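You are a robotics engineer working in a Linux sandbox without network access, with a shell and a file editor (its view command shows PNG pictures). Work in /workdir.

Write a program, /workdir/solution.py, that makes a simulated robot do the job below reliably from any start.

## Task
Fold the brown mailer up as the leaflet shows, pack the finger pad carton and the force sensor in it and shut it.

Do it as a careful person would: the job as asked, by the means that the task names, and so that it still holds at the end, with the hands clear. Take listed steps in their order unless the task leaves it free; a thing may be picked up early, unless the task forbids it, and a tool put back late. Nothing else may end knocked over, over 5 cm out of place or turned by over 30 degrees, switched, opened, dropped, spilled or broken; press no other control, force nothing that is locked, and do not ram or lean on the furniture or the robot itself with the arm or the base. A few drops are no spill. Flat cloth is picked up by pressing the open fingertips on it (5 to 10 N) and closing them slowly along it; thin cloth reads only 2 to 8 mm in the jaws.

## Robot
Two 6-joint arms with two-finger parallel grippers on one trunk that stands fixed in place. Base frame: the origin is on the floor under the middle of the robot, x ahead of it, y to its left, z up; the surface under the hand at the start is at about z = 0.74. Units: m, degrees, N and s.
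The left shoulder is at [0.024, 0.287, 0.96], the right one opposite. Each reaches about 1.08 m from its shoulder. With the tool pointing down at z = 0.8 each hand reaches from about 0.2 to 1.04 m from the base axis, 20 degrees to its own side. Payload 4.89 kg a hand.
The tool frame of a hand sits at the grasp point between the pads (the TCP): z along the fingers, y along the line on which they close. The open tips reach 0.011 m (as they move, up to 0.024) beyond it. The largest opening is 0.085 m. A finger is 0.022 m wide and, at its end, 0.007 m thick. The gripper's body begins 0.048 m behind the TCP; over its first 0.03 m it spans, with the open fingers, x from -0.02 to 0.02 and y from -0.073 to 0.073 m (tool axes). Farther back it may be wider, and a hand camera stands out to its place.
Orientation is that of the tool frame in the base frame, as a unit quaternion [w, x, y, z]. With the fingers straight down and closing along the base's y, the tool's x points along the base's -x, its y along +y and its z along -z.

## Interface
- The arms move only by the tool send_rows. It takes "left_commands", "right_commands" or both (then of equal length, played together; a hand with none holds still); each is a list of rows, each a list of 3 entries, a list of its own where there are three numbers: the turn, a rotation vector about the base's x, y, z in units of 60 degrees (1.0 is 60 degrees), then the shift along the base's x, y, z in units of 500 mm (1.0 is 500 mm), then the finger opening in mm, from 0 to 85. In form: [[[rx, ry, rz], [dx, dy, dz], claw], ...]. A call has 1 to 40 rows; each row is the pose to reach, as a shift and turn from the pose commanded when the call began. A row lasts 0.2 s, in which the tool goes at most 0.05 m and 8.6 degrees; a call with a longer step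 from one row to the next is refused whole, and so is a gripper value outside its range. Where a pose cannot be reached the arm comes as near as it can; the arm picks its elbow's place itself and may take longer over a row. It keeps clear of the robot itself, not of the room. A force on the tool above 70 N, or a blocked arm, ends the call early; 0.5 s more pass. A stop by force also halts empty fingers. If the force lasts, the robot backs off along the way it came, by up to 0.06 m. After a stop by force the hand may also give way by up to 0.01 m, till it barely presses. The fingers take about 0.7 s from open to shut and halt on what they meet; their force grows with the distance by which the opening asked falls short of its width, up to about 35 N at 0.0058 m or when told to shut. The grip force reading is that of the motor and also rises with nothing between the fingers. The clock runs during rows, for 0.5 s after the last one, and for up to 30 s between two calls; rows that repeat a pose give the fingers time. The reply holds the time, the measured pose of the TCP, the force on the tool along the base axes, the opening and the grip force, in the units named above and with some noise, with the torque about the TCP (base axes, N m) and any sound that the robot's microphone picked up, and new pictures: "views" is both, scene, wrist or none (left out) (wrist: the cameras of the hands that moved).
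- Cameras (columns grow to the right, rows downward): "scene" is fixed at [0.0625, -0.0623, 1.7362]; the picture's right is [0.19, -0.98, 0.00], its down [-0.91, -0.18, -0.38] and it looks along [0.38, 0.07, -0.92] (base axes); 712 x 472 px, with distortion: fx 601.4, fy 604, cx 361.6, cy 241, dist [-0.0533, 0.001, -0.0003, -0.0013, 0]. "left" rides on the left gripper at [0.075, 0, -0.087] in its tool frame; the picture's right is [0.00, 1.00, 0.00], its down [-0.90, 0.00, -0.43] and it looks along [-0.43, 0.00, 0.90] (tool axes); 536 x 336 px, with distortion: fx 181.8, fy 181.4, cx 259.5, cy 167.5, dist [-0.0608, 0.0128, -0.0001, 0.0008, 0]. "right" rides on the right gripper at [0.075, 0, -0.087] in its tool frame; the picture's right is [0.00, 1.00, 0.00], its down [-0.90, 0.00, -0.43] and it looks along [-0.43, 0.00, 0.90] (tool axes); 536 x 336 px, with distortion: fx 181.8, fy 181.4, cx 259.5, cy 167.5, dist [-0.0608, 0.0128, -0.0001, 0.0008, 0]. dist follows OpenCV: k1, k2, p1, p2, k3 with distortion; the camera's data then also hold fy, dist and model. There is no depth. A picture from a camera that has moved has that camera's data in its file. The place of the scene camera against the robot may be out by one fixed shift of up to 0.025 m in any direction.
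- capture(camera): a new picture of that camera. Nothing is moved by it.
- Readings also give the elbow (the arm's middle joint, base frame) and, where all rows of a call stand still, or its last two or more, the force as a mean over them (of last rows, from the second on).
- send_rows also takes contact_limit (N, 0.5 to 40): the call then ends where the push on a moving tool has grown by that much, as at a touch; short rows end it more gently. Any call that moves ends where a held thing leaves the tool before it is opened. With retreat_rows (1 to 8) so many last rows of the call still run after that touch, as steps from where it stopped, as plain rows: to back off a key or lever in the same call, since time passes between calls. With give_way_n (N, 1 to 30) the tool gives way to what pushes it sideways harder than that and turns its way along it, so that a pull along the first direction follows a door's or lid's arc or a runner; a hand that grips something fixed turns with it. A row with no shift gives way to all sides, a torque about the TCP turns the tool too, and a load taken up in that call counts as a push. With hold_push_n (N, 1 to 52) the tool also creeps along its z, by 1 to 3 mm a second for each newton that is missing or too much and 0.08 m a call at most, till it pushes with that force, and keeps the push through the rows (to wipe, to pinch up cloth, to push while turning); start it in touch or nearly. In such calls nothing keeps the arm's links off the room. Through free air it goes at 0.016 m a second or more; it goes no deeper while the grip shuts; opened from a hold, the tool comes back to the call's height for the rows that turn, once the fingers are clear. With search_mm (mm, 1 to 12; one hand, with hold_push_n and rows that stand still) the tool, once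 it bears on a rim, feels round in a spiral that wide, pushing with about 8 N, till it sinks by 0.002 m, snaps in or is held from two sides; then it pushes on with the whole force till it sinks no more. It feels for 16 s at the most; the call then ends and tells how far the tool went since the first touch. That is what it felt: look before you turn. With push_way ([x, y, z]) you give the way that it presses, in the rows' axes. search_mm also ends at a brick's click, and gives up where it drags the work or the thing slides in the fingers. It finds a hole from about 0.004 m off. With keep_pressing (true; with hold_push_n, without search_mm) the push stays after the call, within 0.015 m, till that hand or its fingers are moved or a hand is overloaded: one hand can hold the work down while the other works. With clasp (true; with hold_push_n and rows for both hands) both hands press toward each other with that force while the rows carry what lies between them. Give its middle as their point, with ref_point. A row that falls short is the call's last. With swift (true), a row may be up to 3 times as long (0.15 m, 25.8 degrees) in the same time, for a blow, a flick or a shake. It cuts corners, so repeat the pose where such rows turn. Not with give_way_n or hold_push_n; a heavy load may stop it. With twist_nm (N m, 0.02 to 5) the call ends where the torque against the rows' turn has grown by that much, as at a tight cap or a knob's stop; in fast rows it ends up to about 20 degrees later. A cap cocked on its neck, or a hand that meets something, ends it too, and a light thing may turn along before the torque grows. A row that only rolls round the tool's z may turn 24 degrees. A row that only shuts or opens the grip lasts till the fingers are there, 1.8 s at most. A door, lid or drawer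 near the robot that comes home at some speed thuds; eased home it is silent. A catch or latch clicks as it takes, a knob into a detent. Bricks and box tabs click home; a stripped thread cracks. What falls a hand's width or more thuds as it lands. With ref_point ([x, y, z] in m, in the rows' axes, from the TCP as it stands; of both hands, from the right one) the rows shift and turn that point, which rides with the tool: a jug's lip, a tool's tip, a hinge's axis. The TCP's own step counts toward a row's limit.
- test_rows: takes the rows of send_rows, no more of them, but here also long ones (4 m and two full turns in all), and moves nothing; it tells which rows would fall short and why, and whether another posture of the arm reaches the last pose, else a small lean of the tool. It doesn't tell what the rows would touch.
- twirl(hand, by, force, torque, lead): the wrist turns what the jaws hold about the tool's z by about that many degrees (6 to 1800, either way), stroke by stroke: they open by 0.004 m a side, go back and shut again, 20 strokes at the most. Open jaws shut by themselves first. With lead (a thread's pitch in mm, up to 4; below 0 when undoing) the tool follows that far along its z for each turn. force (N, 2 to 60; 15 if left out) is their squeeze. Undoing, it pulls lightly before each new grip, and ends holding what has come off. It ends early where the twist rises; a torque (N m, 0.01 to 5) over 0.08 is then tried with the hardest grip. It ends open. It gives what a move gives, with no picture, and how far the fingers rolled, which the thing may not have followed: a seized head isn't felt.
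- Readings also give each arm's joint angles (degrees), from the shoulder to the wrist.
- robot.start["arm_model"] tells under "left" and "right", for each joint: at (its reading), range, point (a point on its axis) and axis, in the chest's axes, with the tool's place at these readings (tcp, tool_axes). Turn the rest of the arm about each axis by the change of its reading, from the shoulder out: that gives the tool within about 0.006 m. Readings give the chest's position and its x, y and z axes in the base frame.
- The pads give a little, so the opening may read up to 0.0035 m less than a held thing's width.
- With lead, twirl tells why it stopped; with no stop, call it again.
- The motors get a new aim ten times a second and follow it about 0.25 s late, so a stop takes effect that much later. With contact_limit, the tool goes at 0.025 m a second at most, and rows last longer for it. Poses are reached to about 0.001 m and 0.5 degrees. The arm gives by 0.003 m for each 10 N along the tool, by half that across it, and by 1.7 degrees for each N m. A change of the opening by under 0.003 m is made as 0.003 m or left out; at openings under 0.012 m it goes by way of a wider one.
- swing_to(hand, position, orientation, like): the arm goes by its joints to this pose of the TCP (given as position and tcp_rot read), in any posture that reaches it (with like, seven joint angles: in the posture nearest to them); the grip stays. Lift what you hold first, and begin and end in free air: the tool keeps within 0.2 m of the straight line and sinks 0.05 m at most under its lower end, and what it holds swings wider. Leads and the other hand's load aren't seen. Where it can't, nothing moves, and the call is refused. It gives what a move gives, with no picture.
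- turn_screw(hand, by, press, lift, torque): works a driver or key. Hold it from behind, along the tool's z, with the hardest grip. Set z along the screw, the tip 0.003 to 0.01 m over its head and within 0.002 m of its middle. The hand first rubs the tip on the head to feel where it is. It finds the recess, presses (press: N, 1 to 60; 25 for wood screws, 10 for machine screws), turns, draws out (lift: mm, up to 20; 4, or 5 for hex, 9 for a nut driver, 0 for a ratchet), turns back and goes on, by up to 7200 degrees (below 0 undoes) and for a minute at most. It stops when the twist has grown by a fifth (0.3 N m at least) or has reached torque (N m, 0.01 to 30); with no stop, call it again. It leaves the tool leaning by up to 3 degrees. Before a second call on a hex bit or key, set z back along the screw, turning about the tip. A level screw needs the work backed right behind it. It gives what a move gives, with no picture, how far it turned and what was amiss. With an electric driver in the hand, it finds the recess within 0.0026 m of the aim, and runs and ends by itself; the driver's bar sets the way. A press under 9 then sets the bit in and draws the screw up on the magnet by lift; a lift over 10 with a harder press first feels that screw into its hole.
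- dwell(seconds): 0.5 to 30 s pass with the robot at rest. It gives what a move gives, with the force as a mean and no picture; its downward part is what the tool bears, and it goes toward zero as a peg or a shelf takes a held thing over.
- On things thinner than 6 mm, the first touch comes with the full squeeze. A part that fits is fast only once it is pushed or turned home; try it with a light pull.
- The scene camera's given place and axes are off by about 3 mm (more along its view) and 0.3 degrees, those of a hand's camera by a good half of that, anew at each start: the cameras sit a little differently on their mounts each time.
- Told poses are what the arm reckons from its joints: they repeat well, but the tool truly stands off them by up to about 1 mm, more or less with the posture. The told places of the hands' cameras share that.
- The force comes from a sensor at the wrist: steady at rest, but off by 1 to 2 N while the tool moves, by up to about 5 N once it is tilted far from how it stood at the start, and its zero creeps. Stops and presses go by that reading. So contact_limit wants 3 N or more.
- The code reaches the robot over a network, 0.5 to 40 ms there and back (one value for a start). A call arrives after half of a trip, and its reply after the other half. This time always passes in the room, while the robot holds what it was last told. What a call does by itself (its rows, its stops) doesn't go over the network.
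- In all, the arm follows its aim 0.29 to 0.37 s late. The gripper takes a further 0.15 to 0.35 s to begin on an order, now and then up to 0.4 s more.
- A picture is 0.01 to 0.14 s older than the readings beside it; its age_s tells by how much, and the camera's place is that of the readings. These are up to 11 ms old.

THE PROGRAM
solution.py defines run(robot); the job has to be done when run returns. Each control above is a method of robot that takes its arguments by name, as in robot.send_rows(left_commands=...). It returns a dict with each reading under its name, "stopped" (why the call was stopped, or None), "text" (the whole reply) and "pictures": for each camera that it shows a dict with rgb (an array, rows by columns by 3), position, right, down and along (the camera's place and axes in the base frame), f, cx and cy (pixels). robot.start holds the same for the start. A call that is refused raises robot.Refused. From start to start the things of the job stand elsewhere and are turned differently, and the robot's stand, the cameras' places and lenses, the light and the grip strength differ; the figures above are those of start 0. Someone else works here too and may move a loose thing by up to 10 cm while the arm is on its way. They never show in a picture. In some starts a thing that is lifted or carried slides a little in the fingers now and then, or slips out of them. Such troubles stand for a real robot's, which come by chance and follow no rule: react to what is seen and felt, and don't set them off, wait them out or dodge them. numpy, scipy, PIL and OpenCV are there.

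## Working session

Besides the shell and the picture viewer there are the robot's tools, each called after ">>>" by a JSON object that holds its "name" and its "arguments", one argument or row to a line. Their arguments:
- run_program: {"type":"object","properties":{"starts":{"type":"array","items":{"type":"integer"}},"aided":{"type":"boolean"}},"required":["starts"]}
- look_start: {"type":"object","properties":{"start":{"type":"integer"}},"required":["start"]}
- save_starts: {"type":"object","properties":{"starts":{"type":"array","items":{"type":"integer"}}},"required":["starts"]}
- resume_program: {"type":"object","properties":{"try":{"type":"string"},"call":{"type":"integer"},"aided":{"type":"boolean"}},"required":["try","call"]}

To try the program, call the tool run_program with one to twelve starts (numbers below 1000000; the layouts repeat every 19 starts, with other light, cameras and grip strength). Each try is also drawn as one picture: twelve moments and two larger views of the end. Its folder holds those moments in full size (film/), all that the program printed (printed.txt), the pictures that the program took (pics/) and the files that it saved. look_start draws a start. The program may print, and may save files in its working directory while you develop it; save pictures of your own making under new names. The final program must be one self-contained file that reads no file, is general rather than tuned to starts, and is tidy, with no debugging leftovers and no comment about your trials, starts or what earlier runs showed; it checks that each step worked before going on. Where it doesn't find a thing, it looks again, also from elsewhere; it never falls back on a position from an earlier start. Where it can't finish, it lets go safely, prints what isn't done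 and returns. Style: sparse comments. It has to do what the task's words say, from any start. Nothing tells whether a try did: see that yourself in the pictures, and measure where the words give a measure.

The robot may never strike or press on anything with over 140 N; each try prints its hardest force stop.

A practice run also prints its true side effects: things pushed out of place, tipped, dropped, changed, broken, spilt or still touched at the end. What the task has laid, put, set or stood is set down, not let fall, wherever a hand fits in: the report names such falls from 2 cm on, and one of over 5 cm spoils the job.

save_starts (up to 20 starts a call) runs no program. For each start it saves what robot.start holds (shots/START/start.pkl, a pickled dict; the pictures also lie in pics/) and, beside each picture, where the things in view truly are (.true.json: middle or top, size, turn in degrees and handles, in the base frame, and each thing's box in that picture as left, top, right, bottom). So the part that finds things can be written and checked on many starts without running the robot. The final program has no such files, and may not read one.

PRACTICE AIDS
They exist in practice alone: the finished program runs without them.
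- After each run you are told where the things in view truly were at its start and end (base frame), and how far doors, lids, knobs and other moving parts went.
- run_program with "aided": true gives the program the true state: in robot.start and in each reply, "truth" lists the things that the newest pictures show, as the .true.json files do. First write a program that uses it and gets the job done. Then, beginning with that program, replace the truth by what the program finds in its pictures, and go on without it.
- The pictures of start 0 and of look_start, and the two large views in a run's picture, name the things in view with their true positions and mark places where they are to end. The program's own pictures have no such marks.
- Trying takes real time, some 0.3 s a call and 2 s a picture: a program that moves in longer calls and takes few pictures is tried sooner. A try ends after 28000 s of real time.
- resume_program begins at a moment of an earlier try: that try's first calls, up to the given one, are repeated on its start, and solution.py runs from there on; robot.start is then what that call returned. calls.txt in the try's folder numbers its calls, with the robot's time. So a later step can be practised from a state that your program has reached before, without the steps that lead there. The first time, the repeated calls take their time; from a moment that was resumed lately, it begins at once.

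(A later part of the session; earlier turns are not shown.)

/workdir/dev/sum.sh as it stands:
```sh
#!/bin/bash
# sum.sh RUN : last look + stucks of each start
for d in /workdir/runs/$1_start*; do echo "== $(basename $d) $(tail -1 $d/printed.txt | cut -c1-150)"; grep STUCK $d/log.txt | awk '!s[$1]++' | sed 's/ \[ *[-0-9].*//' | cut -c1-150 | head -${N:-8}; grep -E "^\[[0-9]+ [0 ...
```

>>> {"name": "run_program", "arguments": {
  "starts": [2,7,8,14,0,1],
  "aided": true
}}

```text
start 2: the program ran to its end; ended at 695 s after 372 calls; force stops 0; side effects: none; picture: runs/044_start2/film.png
truly, at the start (base frame, m): brown mailer middle [0.443, 0.109, 0.741], turned -108.0 degrees; finger pad carton middle [0.451, -0.216, 0.749], turned -5.0 degrees; brown mailer inside top [0.447, 0.108, 0.743], turned -108.0 degrees; force sensor middle [0.448, 0.352, 0.749], turned -107.0 degrees; brown mailer right lid wing middle [0.557, -0.039, 0.741], turned to 0.0 degrees (shut 90.0, open 0.0); brown mailer left inner wall middle [0.504, 0.293, 0.741], turned to -0.0 degrees (shut 90.0, open 0.0); brown mailer right back ear middle [0.481, -0.02, 0.741], turned to 0.0 degrees (shut 90.0, open 0.0); brown mailer left wall top middle [0.494, 0.261, 0.741], turned to -0.0 degrees (shut 90.0, open 0.0); brown mailer left back ear middle [0.551, 0.19, 0.741], turned to 0.0 degrees (shut 90.0, open 0.0); brown mailer left outer wall middle [0.483, 0.228, 0.741], turned to -0.0 degrees (shut 90.0, open 0.0); brown mailer right inner wall middle [0.383, -0.075, 0.741], turned to -0.0 degrees (shut 90.0, open 0.0); brown mailer left lid wing middle [0.622, 0.16, 0.741], turned to 0.0 degrees (shut 90.0, open 0.0); brown mailer right wall top middle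 [0.393, -0.043, 0.741], turned to -0.0 degrees (shut 90.0, open 0.0); brown mailer right outer wall middle [0.404, -0.01, 0.741], turned to -0.0 degrees (shut 90.0, open 0.0); brown mailer lid middle [0.59, 0.061, 0.741], turned to -0.0 degrees (shut 90.0, open 0.0); brown mailer tuck flap middle [0.659, 0.038, 0.741], turned to -0.0 degrees (shut 90.0, open 0.0)
truly, at the end (base frame, m): brown mailer right wall top middle [0.428, -0.091, 0.804], turned to 93.6 degrees (shut 90.0, open 0.0); brown mailer left wall top middle [0.421, 0.09, 0.804], turned to 92.1 degrees (shut 90.0, open 0.0); brown mailer right outer wall middle [0.428, -0.094, 0.773], turned to 89.6 degrees (shut 90.0, open 0.0); brown mailer left outer wall middle [0.421, 0.093, 0.773], turned to 89.6 degrees (shut 90.0, open 0.0); brown mailer right lid wing middle [0.43, -0.081, 0.78], turned to 92.3 degrees (shut 90.0, open 0.0); brown mailer right inner wall middle [0.428, -0.087, 0.773], turned to 85.7 degrees (shut 90.0, open 0.0); brown mailer left lid wing middle [0.424, 0.081, 0.78], turned to 91.9 degrees (shut 90.0, open 0.0); brown mailer left inner wall middle [0.422, 0.086, 0.774], turned to 87.3 degrees (shut 90.0, open 0.0); brown mailer lid middle [0.425, -0.001, 0.802], turned to 91.5 degrees (shut 90.0, open 0.0); brown mailer front wall middle [0.378, -0.002, 0.773], turned to 89.2 degrees (shut 90.0, open 0.0); brown mailer back wall middle [0.47, 0.001, 0.773], turned to 91.2 degrees (shut 90.0, open 0.0)
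truly, parts that move: brown mailer right lid wing turns from 90 (shut) to 0 (open) degrees: 0 at the start, 0 to 158.2 on the way, 92.3 at the end; brown mailer left inner wall turns from 90 (shut) to 0 (open) degrees: -0 at the start, -5.9 to 110.2 on the way, 87.3 at the end; brown mailer right back ear turns from 90 (shut) to 0 (open) degrees: 0 at the start, -4.4 to 146.6 on the way, 89.4 at the end; brown mailer left wall top turns from 90 (shut) to 0 (open) degrees: -0 at the start, -5.4 to 92.5 on the way, 92.1 at the end; brown mailer left back ear turns from 90 (shut) to 0 (open) degrees: 0 at the start, -4.4 to 146.8 on the way, 89.4 at the end; brown mailer left outer wall turns from 90 (shut) to 0 (open) degrees: -0 at the start, -2.9 to 90.4 on the way, 89.6 at the end; brown mailer right inner wall turns from 90 (shut) to 0 (open) degrees: -0 at the start, -0 to 110 on the way, 85.7 at the end; brown mailer left lid wing turns from 90 (shut) to 0 (open) degrees: 0 at the start, 0 to 156.5 on the way, 91.9 at the end
[229] STUCK put_in force sensor left the left hand lost its grip
[229] STUCK pack force sensor the left hand lost its grip
[245] STUCK pick force sensor left the force sensor lies too near the box to be gripped
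[245] STUCK put_in force sensor left the force sensor lies too near the box to be gripped
[245] STUCK pack force sensor the force sensor lies too near the box to be gripped
The mailer is folded, packed and shut.

start 7: the program ran to its end; ended at 622 s after 294 calls; force stops 0; side effects: none; picture: runs/044_start7/film.png
truly, at the start (base frame, m): brown mailer middle [0.472, 0.091, 0.741], turned -96.0 degrees; finger pad carton middle [0.645, -0.217, 0.749], turned 154.0 degrees; brown mailer inside top [0.476, 0.091, 0.743], turned -96.0 degrees; force sensor middle [0.596, 0.273, 0.749], turned 17.0 degrees; brown mailer right inner wall middle [0.451, -0.102, 0.741], turned to -0.0 degrees (shut 90.0, open 0.0); brown mailer right wall top middle [0.454, -0.068, 0.741], turned to -0.0 degrees (shut 90.0, open 0.0); brown mailer right back ear middle [0.536, -0.027, 0.741], turned to 0.0 degrees (shut 90.0, open 0.0); brown mailer right outer wall middle [0.458, -0.033, 0.741], turned to -0.0 degrees (shut 90.0, open 0.0); brown mailer right lid wing middle [0.613, -0.03, 0.741], turned to 0.0 degrees (shut 90.0, open 0.0); brown mailer left inner wall middle [0.493, 0.284, 0.741], turned to -0.0 degrees (shut 90.0, open 0.0); brown mailer left wall top middle [0.489, 0.25, 0.741], turned to -0.0 degrees (shut 90.0, open 0.0); brown mailer right front ear middle [0.384, -0.01, 0.741], turned to -0.0 degrees (shut 90.0, open 0.0); brown mailer left back ear middle [0.56, 0.192, 0.741], turned to 0.0 degrees (shut 90.0, open 0.0); brown mailer left outer wall middle [0.485, 0.215, 0.741], turned to -0.0 degrees (shut 90.0, open 0.0); brown mailer left lid wing middle [0.636, 0.178, 0.741], turned to 0.0 degrees (shut 90.0, open 0.0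); pen pot middle [0.848, 0.63, 0.789], turned -90.0 degrees
truly, at the end (base frame, m): brown mailer right wall top middle [0.424, -0.093, 0.805], turned to 83.0 degrees (shut 90.0, open 0.0); brown mailer left wall top middle [0.423, 0.087, 0.804], turned to 94.4 degrees (shut 90.0, open 0.0); brown mailer left outer wall middle [0.423, 0.091, 0.773], turned to 89.6 degrees (shut 90.0, open 0.0); brown mailer right outer wall middle [0.424, -0.096, 0.773], turned to 89.6 degrees (shut 90.0, open 0.0); brown mailer right inner wall middle [0.424, -0.089, 0.775], turned to 96.3 degrees (shut 90.0, open 0.0); brown mailer left lid wing middle [0.426, 0.078, 0.78], turned to 92.5 degrees (shut 90.0, open 0.0); brown mailer right lid wing middle [0.426, -0.084, 0.78], turned to 92.4 degrees (shut 90.0, open 0.0); brown mailer left inner wall middle [0.423, 0.084, 0.773], turned to 85.0 degrees (shut 90.0, open 0.0); brown mailer lid middle [0.424, -0.003, 0.802], turned to 91.5 degrees (shut 90.0, open 0.0); brown mailer tuck flap middle [0.38, -0.003, 0.772], turned to 88.1 degrees (shut 90.0, open 0.0); brown mailer front wall middle [0.377, -0.003, 0.773], turned to 89.2 degrees (shut 90.0, open 0.0); brown mailer back wall middle [0.469, -0.003, 0.773], turned to 91.2 degrees (shut 90.0, open 0.0)
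truly, parts that move: brown mailer right inner wall turns from 90 (shut) to 0 (open) degrees: -0 at the start, -0 to 111 on the way, 96.3 at the end; brown mailer right wall top turns from 90 (shut) to 0 (open) degrees: -0 at the start, -1.4 to 92.2 on the way, 83 at the end; brown mailer right back ear turns from 90 (shut) to 0 (open) degrees: 0 at the start, -4.7 to 145.8 on the way, 89.4 at the end; brown mailer right outer wall turns from 90 (shut) to 0 (open) degrees: -0 at the start, -0.5 to 90.4 on the way, 89.6 at the end; brown mailer right lid wing turns from 90 (shut) to 0 (open) degrees: 0 at the start, 0 to 157.3 on the way, 92.4 at the end; brown mailer left inner wall turns from 90 (shut) to 0 (open) degrees: -0 at the start, -5.3 to 110.5 on the way, 85 at the end; brown mailer left wall top turns from 90 (shut) to 0 (open) degrees: -0 at the start, -4.9 to 94.8 on the way, 94.4 at the end; brown mailer right front ear turns from 90 (shut) to 0 (open) degrees: -0 at the start, -5.9 to 156.8 on the way, 89.4 at the end
The mailer is folded, packed and shut.

start 8: the program ran to its end; ended at 852 s after 453 calls; force stops 0; side effects: none; picture: runs/044_start8/film.png
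truly, at the start (base frame, m): brown mailer middle [0.497, -0.137, 0.741], turned -19.0 degrees; finger pad carton middle [0.406, -0.34, 0.749], turned -156.0 degrees; brown mailer inside top [0.498, -0.134, 0.743], turned -19.0 degrees; force sensor middle [0.467, 0.164, 0.749], turned 25.0 degrees; brown mailer tuck flap middle [0.572, 0.077, 0.741], turned to -0.0 degrees (shut 90.0, open 0.0); brown mailer right lid wing middle [0.646, -0.027, 0.741], turned to 0.0 degrees (shut 90.0, open 0.0); brown mailer lid middle [0.548, 0.009, 0.741], turned to -0.0 degrees (shut 90.0, open 0.0); brown mailer right back ear middle [0.626, -0.101, 0.741], turned to 0.0 degrees (shut 90.0, open 0.0); brown mailer back wall middle [0.523, -0.064, 0.741], turned to -0.0 degrees (shut 90.0, open 0.0); brown mailer left lid wing middle [0.448, 0.042, 0.741], turned to 0.0 degrees (shut 90.0, open 0.0); brown mailer left back ear middle [0.418, -0.029, 0.741], turned to 0.0 degrees (shut 90.0, open 0.0); brown mailer right outer wall middle [0.615, -0.178, 0.741], turned to -0.0 degrees (shut 90.0, open 0.0); brown mailer right wall top middle [0.648, -0.19, 0.741], turned to -0.0 degrees (shut 90.0, open 0.0); brown mailer right inner wall middle [0.68, -0.201, 0.741], turned to -0.0 degrees (shut 90.0, open 0.0); leaflet middle [0.887, -0.179, 0.873], turned -93.0 degrees; brown mailer right front ear middle [0.576, -0.246, 0.741], turned to -0.0 degrees (shut 90.0, open 0.0)
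truly, at the end (base frame, m): brown mailer middle [0.403, 0.0, 0.741], turned -91.0 degrees; finger pad carton middle [0.406, -0.036, 0.752], turned -90.0 degrees; brown mailer inside top [0.407, 0.0, 0.743], turned -91.0 degrees; force sensor middle [0.408, 0.048, 0.752], turned 25.0 degrees; brown mailer right lid wing middle [0.421, -0.083, 0.847], turned to 89.3 degrees (shut 90.0, open 0.0); brown mailer left lid wing middle [0.423, 0.081, 0.847], turned to 92.2 degrees (shut 90.0, open 0.0); brown mailer left wall top middle [0.404, 0.09, 0.804], turned to 93.5 degrees (shut 90.0, open 0.0); brown mailer right wall top middle [0.401, -0.09, 0.805], turned to 82.2 degrees (shut 90.0, open 0.0); brown mailer left outer wall middle [0.404, 0.093, 0.773], turned to 89.6 degrees (shut 90.0, open 0.0); brown mailer right outer wall middle [0.401, -0.094, 0.773], turned to 89.6 degrees (shut 90.0, open 0.0); brown mailer left inner wall middle [0.404, 0.086, 0.773], turned to 85.8 degrees (shut 90.0, open 0.0); brown mailer right inner wall middle [0.401, -0.087, 0.775], turned to 97.1 degrees (shut 90.0, open 0.0); brown mailer tuck flap middle [0.423, 0.0, 0.916], turned to 34.9 degrees (shut 90.0, open 0.0); brown mailer lid middle [0.445, -0.001, 0.849], turned to 3.2 degrees (shut 90.0, open 0.0); brown mailer back wall middle [0.449, -0.001, 0.773], turned to 91.2 degrees (shut 90.0, open 0.0); brown mailer front wall middle [0.356, 0.001, 0.773], turned to 89.5 degrees (shut 90.0, open 0.0)
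truly, parts that move: brown mailer tuck flap turns from 90 (shut) to 0 (open) degrees: -0 at the start, -0 to 94.1 on the way, 34.9 at the end; brown mailer right lid wing turns from 90 (shut) to 0 (open) degrees: 0 at the start, 0 to 159.9 on the way, 89.3 at the end; brown mailer lid turns from 90 (shut) to 0 (open) degrees: -0 at the start, -1.3 to 13.8 on the way, 3.2 at the end; brown mailer right back ear turns from 90 (shut) to 0 (open) degrees: 0 at the start, -4.2 to 145.6 on the way, 89.4 at the end; brown mailer back wall turns from 90 (shut) to 0 (open) degrees: -0 at the start, -1.1 to 137.6 on the way, 91.2 at the end; brown mailer left lid wing turns from 90 (shut) to 0 (open) degrees: 0 at the start, -1.1 to 158.2 on the way, 92.2 at the end; brown mailer left back ear turns from 90 (shut) to 0 (open) degrees: 0 at the start, -1.1 to 147.2 on the way, 89.4 at the end; brown mailer right outer wall turns from 90 (shut) to 0 (open) degrees: -0 at the start, -0.8 to 90.4 on the way, 89.6 at the end
[345] STUCK shut_lid  stopped in row 9 (right hand): the force on the tool changed by as much as was asked; the commanded 
[371] STUCK shut_lid  stopped in row 9 (right hand): the force on the tool changed by as much as was asked; the commanded 
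[397] STUCK shut_lid  stopped in row 9 (right hand): the force on the tool changed by as much as was asked; the commanded 
[423] STUCK shut_lid  stopped in row 9 (right hand): the force on the tool changed by as much as was asked; the commanded 
[450] STUCK shut_lid  stopped in row 9 (right hand): the force on the tool changed by as much as was asked; the commanded 
Stopped because stopped in row 9 (right hand): the force on the tool changed by as much as was asked; the commanded pose now lies on the row's line, as far along as the tool got. Not done: shut the lid.

start 14: the program ran to its end; ended at 673 s after 337 calls; force stops 0; side effects: none; picture: runs/044_start14/film.png
truly, at the start (base frame, m): brown mailer middle [0.385, -0.097, 0.741], turned -98.0 degrees; finger pad carton middle [0.488, -0.315, 0.749], turned -12.0 degrees; brown mailer inside top [0.389, -0.097, 0.743], turned -98.0 degrees; force sensor middle [0.512, 0.138, 0.749], turned -30.0 degrees; brown mailer left inner wall middle [0.411, 0.095, 0.741], turned to -0.0 degrees (shut 90.0, open 0.0); brown mailer left back ear middle [0.476, 0.002, 0.741], turned to 0.0 degrees (shut 90.0, open 0.0); brown mailer left wall top middle [0.407, 0.062, 0.741], turned to -0.0 degrees (shut 90.0, open 0.0); brown mailer left lid wing middle [0.552, -0.014, 0.741], turned to 0.0 degrees (shut 90.0, open 0.0); brown mailer left outer wall middle [0.402, 0.027, 0.741], turned to -0.0 degrees (shut 90.0, open 0.0); brown mailer left front ear middle [0.324, 0.023, 0.741], turned to -0.0 degrees (shut 90.0, open 0.0); brown mailer right lid wing middle [0.523, -0.221, 0.741], turned to 0.0 degrees (shut 90.0, open 0.0); brown mailer lid middle [0.538, -0.117, 0.741], turned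 to -0.0 degrees (shut 90.0, open 0.0); brown mailer back wall middle [0.463, -0.107, 0.741], turned to -0.0 degrees (shut 90.0, open 0.0); leaflet middle [0.79, -0.082, 0.873], turned -96.0 degrees; brown mailer tuck flap middle [0.61, -0.127, 0.741], turned to -0.0 degrees (shut 90.0, open 0.0); brown mailer right back ear middle [0.446, -0.216, 0.741], turned to 0.0 degrees (shut 90.0, open 0.0)
truly, at the end (base frame, m): brown mailer right wall top middle [0.407, -0.097, 0.805], turned to 87.1 degrees (shut 90.0, open 0.0); brown mailer left wall top middle [0.419, 0.083, 0.804], turned to 94.0 degrees (shut 90.0, open 0.0); brown mailer right outer wall middle [0.407, -0.101, 0.773], turned to 89.6 degrees (shut 90.0, open 0.0); brown mailer left outer wall middle [0.419, 0.086, 0.773], turned to 89.6 degrees (shut 90.0, open 0.0); brown mailer right lid wing middle [0.41, -0.089, 0.78], turned to 91.6 degrees (shut 90.0, open 0.0); brown mailer right inner wall middle [0.407, -0.094, 0.774], turned to 92.2 degrees (shut 90.0, open 0.0); brown mailer left lid wing middle [0.421, 0.074, 0.78], turned to 91.7 degrees (shut 90.0, open 0.0); brown mailer left inner wall middle [0.419, 0.079, 0.773], turned to 85.3 degrees (shut 90.0, open 0.0); brown mailer lid middle [0.413, -0.007, 0.802], turned to 91.5 degrees (shut 90.0, open 0.0); brown mailer tuck flap middle [0.369, -0.004, 0.772], turned to 88.1 degrees (shut 90.0, open 0.0); brown mailer front wall middle [0.366, -0.004, 0.773], turned to 89.2 degrees (shut 90.0, open 0.0); brown mailer back wall middle [0.459, -0.01, 0.773], turned to 91.2 degrees (shut 90.0, open 0.0); leaflet middle [0.79, -0.082, 0.873], turned -96.0 degrees
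truly, parts that move: brown mailer left inner wall turns from 90 (shut) to 0 (open) degrees: -0 at the start, -5.9 to 110.9 on the way, 85.3 at the end; brown mailer left back ear turns from 90 (shut) to 0 (open) degrees: 0 at the start, -4.3 to 146.7 on the way, 89.4 at the end; brown mailer left wall top turns from 90 (shut) to 0 (open) degrees: -0 at the start, -5.4 to 94.9 on the way, 94 at the end; brown mailer left lid wing turns from 90 (shut) to 0 (open) degrees: 0 at the start, -0.7 to 157.5 on the way, 91.7 at the end; brown mailer left outer wall turns from 90 (shut) to 0 (open) degrees: -0 at the start, -3.6 to 90.4 on the way, 89.6 at the end; brown mailer left front ear turns from 90 (shut) to 0 (open) degrees: -0 at the start, -6.7 to 158.9 on the way, 89.4 at the end; brown mailer right lid wing turns from 90 (shut) to 0 (open) degrees: 0 at the start, 0 to 156.8 on the way, 91.6 at the end; brown mailer lid turns from 90 (shut) to 0 (open) degrees: -0 at the start, -0.7 to 91.5 on the way, 91.5 at the end
The mailer is folded, packed and shut.

start 0: the program ran to its end; ended at 475 s after 260 calls; force stops 0; side effects: none; picture: runs/044_start0/film.png
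truly, at the start (base frame, m): brown mailer middle [0.385, -0.017, 0.741], turned -104.0 degrees; finger pad carton middle [0.449, -0.263, 0.749], turned -13.0 degrees; brown mailer inside top [0.389, -0.018, 0.743], turned -104.0 degrees; force sensor middle [0.269, 0.245, 0.749], turned 85.0 degrees; brown mailer left back ear middle [0.485, 0.072, 0.741], turned to 0.0 degrees (shut 90.0, open 0.0); brown mailer left lid wing middle [0.559, 0.049, 0.741], turned to 0.0 degrees (shut 90.0, open 0.0); brown mailer left inner wall middle [0.43, 0.172, 0.741], turned to -0.0 degrees (shut 90.0, open 0.0); brown mailer left wall top middle [0.422, 0.139, 0.741], turned to -0.0 degrees (shut 90.0, open 0.0); brown mailer left outer wall middle [0.414, 0.105, 0.741], turned to -0.0 degrees (shut 90.0, open 0.0); brown mailer right lid wing middle [0.509, -0.155, 0.741], turned to 0.0 degrees (shut 90.0, open 0.0); leaflet middle [0.805, 0.055, 0.873], turned -94.0 degrees; brown mailer tuck flap middle [0.606, -0.07, 0.741], turned to -0.0 degrees (shut 90.0, open 0.0); brown mailer back wall middle [0.461, -0.035, 0.741], turned to -0.0 degrees (shut 90.0, open 0.0); brown mailer lid middle [0.535, -0.053, 0.741], turned to -0.0 degrees (shut 90.0, open 0.0); brown mailer left front ear middle [0.336, 0.108, 0.741], turned to -0.0 degrees (shut 90.0, open 0.0); brown mailer right back ear middle [0.433, -0.142, 0.741], turned to 0.0 degrees (shut 90.0, open 0.0)
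truly, at the end (base frame, m): brown mailer middle [0.418, -0.004, 0.741], turned -92.0 degrees; finger pad carton middle [0.532, -0.29, 0.749], turned -90.0 degrees; brown mailer inside top [0.422, -0.004, 0.743], turned -92.0 degrees; force sensor middle [0.269, 0.245, 0.749], turned 85.0 degrees; brown mailer left lid wing middle [0.469, 0.099, 0.849], turned to 0.0 degrees (shut 90.0, open 0.0); brown mailer right lid wing middle [0.461, -0.11, 0.849], turned to 0.7 degrees (shut 90.0, open 0.0); brown mailer left wall top middle [0.421, 0.087, 0.804], turned to 94.2 degrees (shut 90.0, open 0.0); brown mailer right wall top middle [0.414, -0.094, 0.804], turned to 94.1 degrees (shut 90.0, open 0.0); brown mailer left outer wall middle [0.421, 0.09, 0.773], turned to 89.6 degrees (shut 90.0, open 0.0); brown mailer right outer wall middle [0.414, -0.097, 0.773], turned to 89.6 degrees (shut 90.0, open 0.0); brown mailer left inner wall middle [0.421, 0.083, 0.773], turned to 85.1 degrees (shut 90.0, open 0.0); brown mailer right inner wall middle [0.415, -0.09, 0.773], turned to 85.2 degrees (shut 90.0, open 0.0); brown mailer tuck flap middle [0.465, -0.005, 0.922], turned to 1.2 degrees (shut 90.0, open 0.0); brown mailer lid middle [0.465, -0.005, 0.849], turned to 0.4 degrees (shut 90.0, open 0.0); brown mailer front wall middle [0.371, -0.002, 0.773], turned to 89.0 degrees (shut 90.0, open 0.0); brown mailer back wall middle [0.465, -0.005, 0.773], turned to 89.3 degrees (shut 90.0, open 0.0)
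truly, parts that move: brown mailer left back ear turns from 90 (shut) to 0 (open) degrees: 0 at the start, -4.6 to 147.6 on the way, 89.4 at the end; brown mailer left lid wing turns from 90 (shut) to 0 (open) degrees: 0 at the start, 0 to 0 on the way, 0 at the end; brown mailer left inner wall turns from 90 (shut) to 0 (open) degrees: -0 at the start, -6 to 110.9 on the way, 85.1 at the end; brown mailer left wall top turns from 90 (shut) to 0 (open) degrees: -0 at the start, -5.5 to 98.4 on the way, 94.2 at the end; brown mailer left outer wall turns from 90 (shut) to 0 (open) degrees: -0 at the start, -3.6 to 90.4 on the way, 89.6 at the end; brown mailer right lid wing turns from 90 (shut) to 0 (open) degrees: 0 at the start, 0 to 0.8 on the way, 0.7 at the end; brown mailer tuck flap turns from 90 (shut) to 0 (open) degrees: -0 at the start, -0 to 2.7 on the way, 1.2 at the end; brown mailer back wall turns from 90 (shut) to 0 (open) degrees: -0 at the start, -1 to 91 on the way, 89.3 at the end
[206] STUCK pick force sensor left out of reach
[206] STUCK put_in force sensor left out of reach
[206] STUCK pack force sensor out of reach
[219] STUCK pick force sensor left out of reach
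[219] STUCK put_in force sensor left out of reach
[219] STUCK pack force sensor out of reach
[232] STUCK pick force sensor left out of reach
[232] STUCK put_in force sensor left out of reach
[232] STUCK pack force sensor out of reach
[245] STUCK pick force sensor left out of reach
[245] STUCK put_in force sensor left out of reach
[245] STUCK pack force sensor out of reach
[258] STUCK pick force sensor left out of reach
[258] STUCK put_in force sensor left out of reach
[258] STUCK pack force sensor out of reach
Stopped because out of reach. Not done: pack the force sensor, pack the finger pad carton, fold the tuck flap, fold the left wing, fold the right wing, shut the lid.

start 1: the program ran to its end; ended at 840 s after 467 calls; force stops 0; side effects: none; picture: runs/044_start1/film.png
truly, at the start (base frame, m): brown mailer middle [0.435, 0.168, 0.741], turned -53.0 degrees; finger pad carton middle [0.466, -0.112, 0.749], turned 170.0 degrees; brown mailer inside top [0.438, 0.17, 0.743], turned -53.0 degrees; force sensor middle [0.541, 0.466, 0.749], turned -179.0 degrees; brown mailer left lid wing middle [0.495, 0.343, 0.741], turned to 0.0 degrees (shut 90.0, open 0.0); brown mailer left back ear middle [0.43, 0.302, 0.741], turned to 0.0 degrees (shut 90.0, open 0.0); brown mailer right inner wall middle [0.55, 0.012, 0.741], turned to -0.0 degrees (shut 90.0, open 0.0); brown mailer right wall top middle [0.53, 0.039, 0.741], turned to -0.0 degrees (shut 90.0, open 0.0); brown mailer right outer wall middle [0.509, 0.067, 0.741], turned to -0.0 degrees (shut 90.0, open 0.0); brown mailer left inner wall middle [0.319, 0.323, 0.741], turned to -0.0 degrees (shut 90.0, open 0.0); brown mailer left wall top middle [0.339, 0.296, 0.741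], turned to -0.0 degrees (shut 90.0, open 0.0); brown mailer left outer wall middle [0.36, 0.268, 0.741], turned to -0.0 degrees (shut 90.0, open 0.0); brown mailer lid middle [0.559, 0.26, 0.741], turned to -0.0 degrees (shut 90.0, open 0.0); brown mailer right front ear middle [0.439, 0.034, 0.741], turned to -0.0 degrees (shut 90.0, open 0.0); brown mailer tuck flap middle [0.617, 0.303, 0.741], turned to -0.0 degrees (shut 90.0, open 0.0); brown mailer right back ear middle [0.562, 0.125, 0.741], turned to 0.0 degrees (shut 90.0, open 0.0)
truly, at the end (base frame, m): brown mailer middle [0.426, -0.001, 0.741], turned -91.0 degrees; finger pad carton middle [0.6, -0.28, 0.749], turned 90.0 degrees; brown mailer inside top [0.43, -0.001, 0.743], turned -91.0 degrees; force sensor middle [0.541, 0.466, 0.749], turned -179.0 degrees; brown mailer left inner wall middle [0.429, 0.152, 0.791], turned to 52.5 degrees (shut 90.0, open 0.0); brown mailer left lid wing middle [0.471, 0.103, 0.849], turned to 0.7 degrees (shut 90.0, open 0.0); brown mailer right lid wing middle [0.468, -0.106, 0.849], turned to 0.7 degrees (shut 90.0, open 0.0); brown mailer left wall top middle [0.429, 0.156, 0.758], turned to 35.1 degrees (shut 90.0, open 0.0); brown mailer right wall top middle [0.425, -0.091, 0.805], turned to 80.4 degrees (shut 90.0, open 0.0); brown mailer left outer wall middle [0.428, 0.123, 0.749], turned to 13.1 degrees (shut 90.0, open 0.0); brown mailer right outer wall middle [0.425, -0.095, 0.773], turned to 89.6 degrees (shut 90.0, open 0.0); brown mailer left front ear middle [0.401, 0.093, 0.772], turned to 79.3 degrees (shut 90.0, open 0.0); brown mailer left back ear middle [0.454, 0.092, 0.771], turned to 79.4 degrees (shut 90.0, open 0.0); brown mailer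 right inner wall middle [0.425, -0.087, 0.775], turned to 98.8 degrees (shut 90.0, open 0.0); brown mailer tuck flap middle [0.467, -0.002, 0.922], turned to 0.9 degrees (shut 90.0, open 0.0); brown mailer lid middle [0.47, -0.002, 0.849], turned to 0.9 degrees (shut 90.0, open 0.0)
truly, parts that move: brown mailer left lid wing turns from 90 (shut) to 0 (open) degrees: 0 at the start, 0 to 1.4 on the way, 0.7 at the end; brown mailer left back ear turns from 90 (shut) to 0 (open) degrees: 0 at the start, -4.4 to 148.2 on the way, 79.4 at the end; brown mailer right inner wall turns from 90 (shut) to 0 (open) degrees: -0 at the start, -0.4 to 110.1 on the way, 98.8 at the end; brown mailer right wall top turns from 90 (shut) to 0 (open) degrees: -0 at the start, -1.4 to 98.1 on the way, 80.4 at the end; brown mailer right outer wall turns from 90 (shut) to 0 (open) degrees: -0 at the start, -0.8 to 90.4 on the way, 89.6 at the end; brown mailer left inner wall turns from 90 (shut) to 0 (open) degrees: -0 at the start, -6.1 to 111.5 on the way, 52.5 at the end; brown mailer left wall top turns from 90 (shut) to 0 (open) degrees: -0 at the start, -5.7 to 79.8 on the way, 35.1 at the end; brown mailer left outer wall turns from 90 (shut) to 0 (open) degrees: -0 at the start, -7.8 to 90.4 on the way, 13.1 at the end
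[88] STUCK fold_front  the right hand lost its grip
[294] STUCK roll_side left the left outer wall stands at 48 degrees
[337] STUCK roll_side left the left outer wall stands at -1 degrees
[380] STUCK roll_side left the left outer wall stands at -2 degrees
[423] STUCK roll_side left the left outer wall stands at -1 degrees
[466] STUCK roll_side left the left outer wall stands at -1 degrees
Stopped because the left outer wall stands at -1 degrees. Not done: roll the left side wall, pack the force sensor, pack the finger pad carton, fold the tuck flap, fold the left wing, fold the right wing, shut the lid.
```

```bash
cd /workdir; dev/sum.sh 044
```

```text
== 044_start0 Stopped because out of reach. Not done: pack the force sensor, pack the finger pad carton, fold the tuck flap, fold the left wing, fold the right wing
[206 432s] STUCK pick: out of reach
[219 442s] STUCK pick: out of reach
[232 451s] STUCK pick: out of reach
[245 460s] STUCK pick: out of reach
[258 470s] STUCK pick: out of reach
[255 466s] ERR [-0.5 -1.5 -0.2] z-0 t0 bw=89.3 fw=89.0 liw=85.1 low=89.6 lwt=94.2 riw=85.2 row=89.6 rwt=94.1
== 044_start1 Stopped because the left outer wall stands at -1 degrees. Not done: roll the left side wall, pack the force sensor, pack the finger pad carton, fold t
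[88 126s] STUCK fold_front: the right hand lost its grip
[294 555s] STUCK roll_side: the left outer wall stands at 48 degrees
[337 626s] STUCK roll_side: the left outer wall stands at -1 degrees
[380 696s] STUCK roll_side: the left outer wall stands at -2 degrees
[423 767s] STUCK roll_side: the left outer wall stands at -1 degrees
[466 838s] STUCK roll_side: the left outer wall stands at -1 degrees
[466 838s] ERR [ 0.6 -1.1 -0.2] z-0 t0 lbe=79.4 lfe=79.3 liw=52.5 low=13.1 lwt=35.1 riw=98.8 row=89.6 rwt=80.4
== 044_start14 The mailer is folded, packed and shut.
[337 673s] ERR [-0.8 -1.  -0.1] z-0 t0 bw=91.2 fw=89.2 liw=85.3 llw=91.7 low=89.6 lwt=94.0 l=91.5 riw=92.2 rlw=91.6 row=89.6 rwt=87.1 tf=88.1
== 044_start2 The mailer is folded, packed and shut.
[229 460s] STUCK put_in: the left hand lost its grip
[245 470s] STUCK pick: the force sensor lies too near the box to be gripped
[372 695s] ERR [0.8 0.9 0.2] z-0 t0 bw=91.2 fw=89.2 liw=87.3 llw=91.9 low=89.6 lwt=92.1 l=91.5 riw=85.7 rlw=92.3 row=89.6 rwt=93.6 tf=88.1
== 044_start7 The mailer is folded, packed and shut.
[294 622s] ERR [-1.1  0.   0.1] z-0 t0 bw=91.2 fw=89.2 liw=85.0 llw=92.5 low=89.6 lwt=94.4 l=91.5 riw=96.3 rlw=92.4 row=89.6 rwt=83.0 tf=88.1
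== 044_start8 Stopped because stopped in row 9 (right hand): the force on the tool changed by as much as was asked; the commanded pose now lies on the row's line, a
[345 658s] STUCK shut_lid: stopped in row 9 (right hand): the force on the tool changed by as much as was asked; the commanded pose now lies on the ro
[371 704s] STUCK shut_lid: stopped in row 9 (right hand): the force on the tool changed by as much as was asked; the commanded pose now lies on the ro
[397 750s] STUCK shut_lid: stopped in row 9 (right hand): the force on the tool changed by as much as was asked; the commanded pose now lies on the ro
[423 796s] STUCK shut_lid: stopped in row 9 (right hand): the force on the tool changed by as much as was asked; the commanded pose now lies on the ro
[450 843s] STUCK shut_lid: stopped in row 9 (right hand): the force on the tool changed by as much as was asked; the commanded pose now lies on the ro
[443 823s] ERR [-0.4 -0.4 -0.2] z-0 t0 bw=90.2 fw=89.5 lfe=89.4 liw=86.0 llw=92.3 low=89.6 lwt=93.4 riw=97.0 rlw=89.4 row=89.6 rwt=82.3 tf=34.9
```

```bash
cd /workdir && wc -l src/*.py && cat src/a_head.py src/e_arms.py
```

```text
   57 src/a_head.py
   79 src/b_model.py
  182 src/c_see.py
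   88 src/d_items.py
  166 src/e_arms.py
  292 src/f_job.py
  440 src/g_fold.py
   20 src/h_run.py
 1324 total
"""Folds the brown mailer, packs the carton and the force sensor, and shuts the lid.

Lengths are in mm and angles in degrees. The mailer's frame has X along its long
side, Y toward its lid and z up from the table.
"""
import re
from collections import namedtuple
from contextlib import suppress

import cv2
import numpy as np
from scipy.spatial import cKDTree
from scipy.spatial.transform import Rotation

TABLE = 740.
X, Y, Z = np.eye(3)
HANDS = ('left', 'right')
SIDE = {'left': -1, 'right': 1}
OTHER = {'left': 'right', 'right': 'left'}


class Stuck(Exception):
    """A step could not be done."""


class Slipped(Stuck):
    """What a hand gripped has left it."""


def vec(*values):
    return np.array(values, float)


def sin(a):
    return np.sin(np.radians(a))


def cos(a):
    return np.cos(np.radians(a))


def wrap(a, period=360):
    return (a + period / 2) % period - period / 2


def spin(rotvec):
    return cv2.Rodrigues(np.radians(np.asarray(rotvec, float)))[0]


def turn(axis, a):
    return spin(np.asarray(axis, float) * a / np.linalg.norm(axis))


def rotvec(R):
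    return np.degrees(Rotation.from_matrix(R).as_rotvec())


# ---------------------------------------------------------------- moving

Aim = namedtuple('Aim', 'point axes opening', defaults=(None, None, None))
STILL = Aim()
OPEN = 85


def tip_length(opening):
    """How far the fingertips reach beyond the TCP."""
    return float(np.interp(opening, [0, 20, 40, 60, 73, 85], [24, 24.1, 22.4, 18.8, 15.2, 10.8]))


def tip_reach(R, way):
    """How far the shut fingertips stand out from their middle along way."""
    return 11 * abs(R[:, 0] @ way) + 7 * abs(R[:, 1] @ way)


def tool(lean=0, toward=(0, 1), camera=(0, -1)):
    """Fingers down with the camera on one side, then the wrist leant toward a level direction."""
    side = vec(*camera, 0) / np.hypot(*camera)
    return turn(np.cross(Z, (*toward, 0)), lean) @ np.column_stack([side, np.cross(-Z, side), -Z])


def lean_and_twist(R):
    """Splits tool axes so that blending them never swings the camera round the far side of the wrist."""
    axis = np.cross(-Z, R[:, 2])
    lean = axis / max(np.linalg.norm(axis), 1e-9) * np.degrees(np.arctan2(np.linalg.norm(axis), -R[2, 2]))
    side = spin(-lean) @ R[:, 0]
    return vec(lean[0], lean[1], np.degrees(np.arctan2(-side[1], -side[0])))


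def from_lean_and_twist(angles):
    return spin((*angles[:2], 0)) @ turn(Z, angles[2]) @ tool(camera=(-1, 0))


class Arms:
    """Moves the hands through lists of aims in the base frame; what an aim leaves out stays as it is."""

    def __init__(self, robot):
        self.robot = robot
        self.reply = robot.start
        self.aim = {hand: Aim(*self.pose(hand), min(self.opening(hand), OPEN)) for hand in HANDS}
        self.clicks = 0
        self.gripped = {}

    def pose(self, hand):
        w, x, y, z = self.reply[hand + '_tcp_rot']
        return vec(*self.reply[hand + '_position']) * 1000, Rotation.from_quat([x, y, z, w]).as_matrix()

    def opening(self, hand):
        return self.reply[hand + '_opening'] * 1000

    def tip(self, hand):
        point, axes = self.pose(hand)
        return point + axes[:, 2] * tip_length(self.opening(hand))

    def wait(self, seconds):
        self.hear(self.robot.dwell(seconds=seconds))

    def hear(self, reply):
        self.reply = reply
        self.clicks += len(re.findall(r'heard:.*click', reply['text']))

    def sync(self, hand):
        self.aim[hand] = Aim(*self.pose(hand), self.aim[hand].opening)

    def rows(self, hand, path, step, swing):
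        rows, last = [], self.aim[hand]
        for aim in path:
            aim = Aim(*(old if new is None else new for old, new in zip(last, aim)))
            a, b = lean_and_twist(last.axes), lean_and_twist(aim.axes)
            turned = np.linalg.norm((b - a)[:2]) + abs((b - a)[2])
            n = max(1, int(np.ceil(max(np.linalg.norm(aim.point - last.point) / step, turned / swing) - 1e-6)))
            rows += [Aim(last.point + (aim.point - last.point) * t, from_lean_and_twist(a + (b - a) * t), aim.opening)
                     for t in np.arange(1, n + 1) / n]
            last = aim
        return rows

    def send(self, rows, **options):
        commands = {
            hand + '_commands': [[(rotvec(row.axes @ self.aim[hand].axes.T) / 60).tolist(),
                                  ((row.point - self.aim[hand].point) / 500).tolist(),
                                  float(np.clip(row.opening, 0, OPEN))] for row in part]
            for hand, part in rows.items()}
        try:
            self.hear(self.robot.send_rows(views='none', **commands, **options))
        except self.robot.Refused as refusal:
            raise Stuck(f'a move was refused: {refusal}') from None
        stop = self.reply['stopped'] or ('out of reach' if 'out of reach' in self.reply['text'] else None)
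        named = re.search(r'row (\d+)', stop or '')
        count = len(next(iter(rows.values())))
        done = min(int(named.group(1)), count) if named else count
        for hand, part in rows.items():
            self.aim[hand] = part[done - 1]
            if stop or 'hold_push_n' in options:
                self.sync(hand)
        for hand, least in list(self.gripped.items()):
            if self.aim[hand].opening > least:
                del self.gripped[hand]
            elif self.opening(hand) < least:
                del self.gripped[hand]
                raise Slipped(f'the {hand} hand lost its grip')
        return stop, done

    def play(self, paths, step=40, swing=8, **options):
        """Gives why the move ended early, or None. Card that was only pushed may leave the fingers."""
        losses = 0
        while paths:
            rows = {hand: self.rows(hand, path, step, swing) for hand, path in paths.items()}
            count = max(map(len, rows.values()))
            rows = {hand: part + part[-1:] * (count - len(part)) for hand, part in rows.items()}
            n = min([40, count] + [k for hand, part in rows.items() for k, row in enumerate(part)
                                   if np.linalg.norm(rotvec(row.axes @ self.aim[hand].axes.T)) > 165])
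            stop, done = self.send({hand: part[:n] for hand, part in rows.items()}, **options)
            if stop:
                losses += 1
                if 'left the tool' not in stop or losses > 5:
                    return stop
                done -= 1
            paths = {hand: part[done:] for hand, part in rows.items() if part[done:]}
        return None

    def move(self, paths, **options):
        stop = self.play(paths, **options)
        if stop:
            raise Stuck(stop)

    def go(self, hand, *path, **options):
        self.move({hand: path}, **options)

    def touch(self, hand, *path, force=3, **options):
        """Moves till the tool meets something; tells whether it did."""
        stop = self.play({hand: path}, contact_limit=force, **options)
        if stop and 'force' not in stop:
            raise Stuck(stop)
        return bool(stop)

    def grip(self, hand, opening, least, most):
        """Closes the fingers; tells whether they stopped on something, and from then on watches for a slip."""
        self.go(hand, Aim(opening=opening), STILL)
        if least < self.opening(hand) < most:
            self.gripped[hand] = least
        return hand in self.gripped

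    def press(self, hand, force, seconds, **options):
        self.go(hand, *[STILL] * round(seconds / .2), hold_push_n=force, push_way=[0, 0, -1], **options)

    def lift(self, hand, height):
        """Straight up into free air, where the arm's pose tells again what it was last told."""
        point = self.aim[hand].point
        self.go(hand, Aim(vec(*point[:2], max(point[2] + 15, TABLE + height))), STILL)
        self.sync(hand)

    def withdraw(self, hand):
        """Sets down whatever the hand grips, lets go and backs out along the fingers."""
        if self.gripped.pop(hand, None):
            point = self.aim[hand].point
            self.play({hand: [Aim(point - Z * max(self.tip(hand)[2] - TABLE - 3, 0))]}, contact_limit=4)
        point, axes, opening = self.aim[hand]
        if point[2] < TABLE + 170:
            if self.opening(hand) > opening + 1.5:
                self.play({hand: [Aim(opening=min(self.opening(hand) + 12, OPEN)), STILL, STILL]})
            self.play({hand: [Aim(point + 4 * Z), Aim(point + 4 * Z - 110 * axes[:, 2]), STILL]}, step=15)
            self.sync(hand)
```

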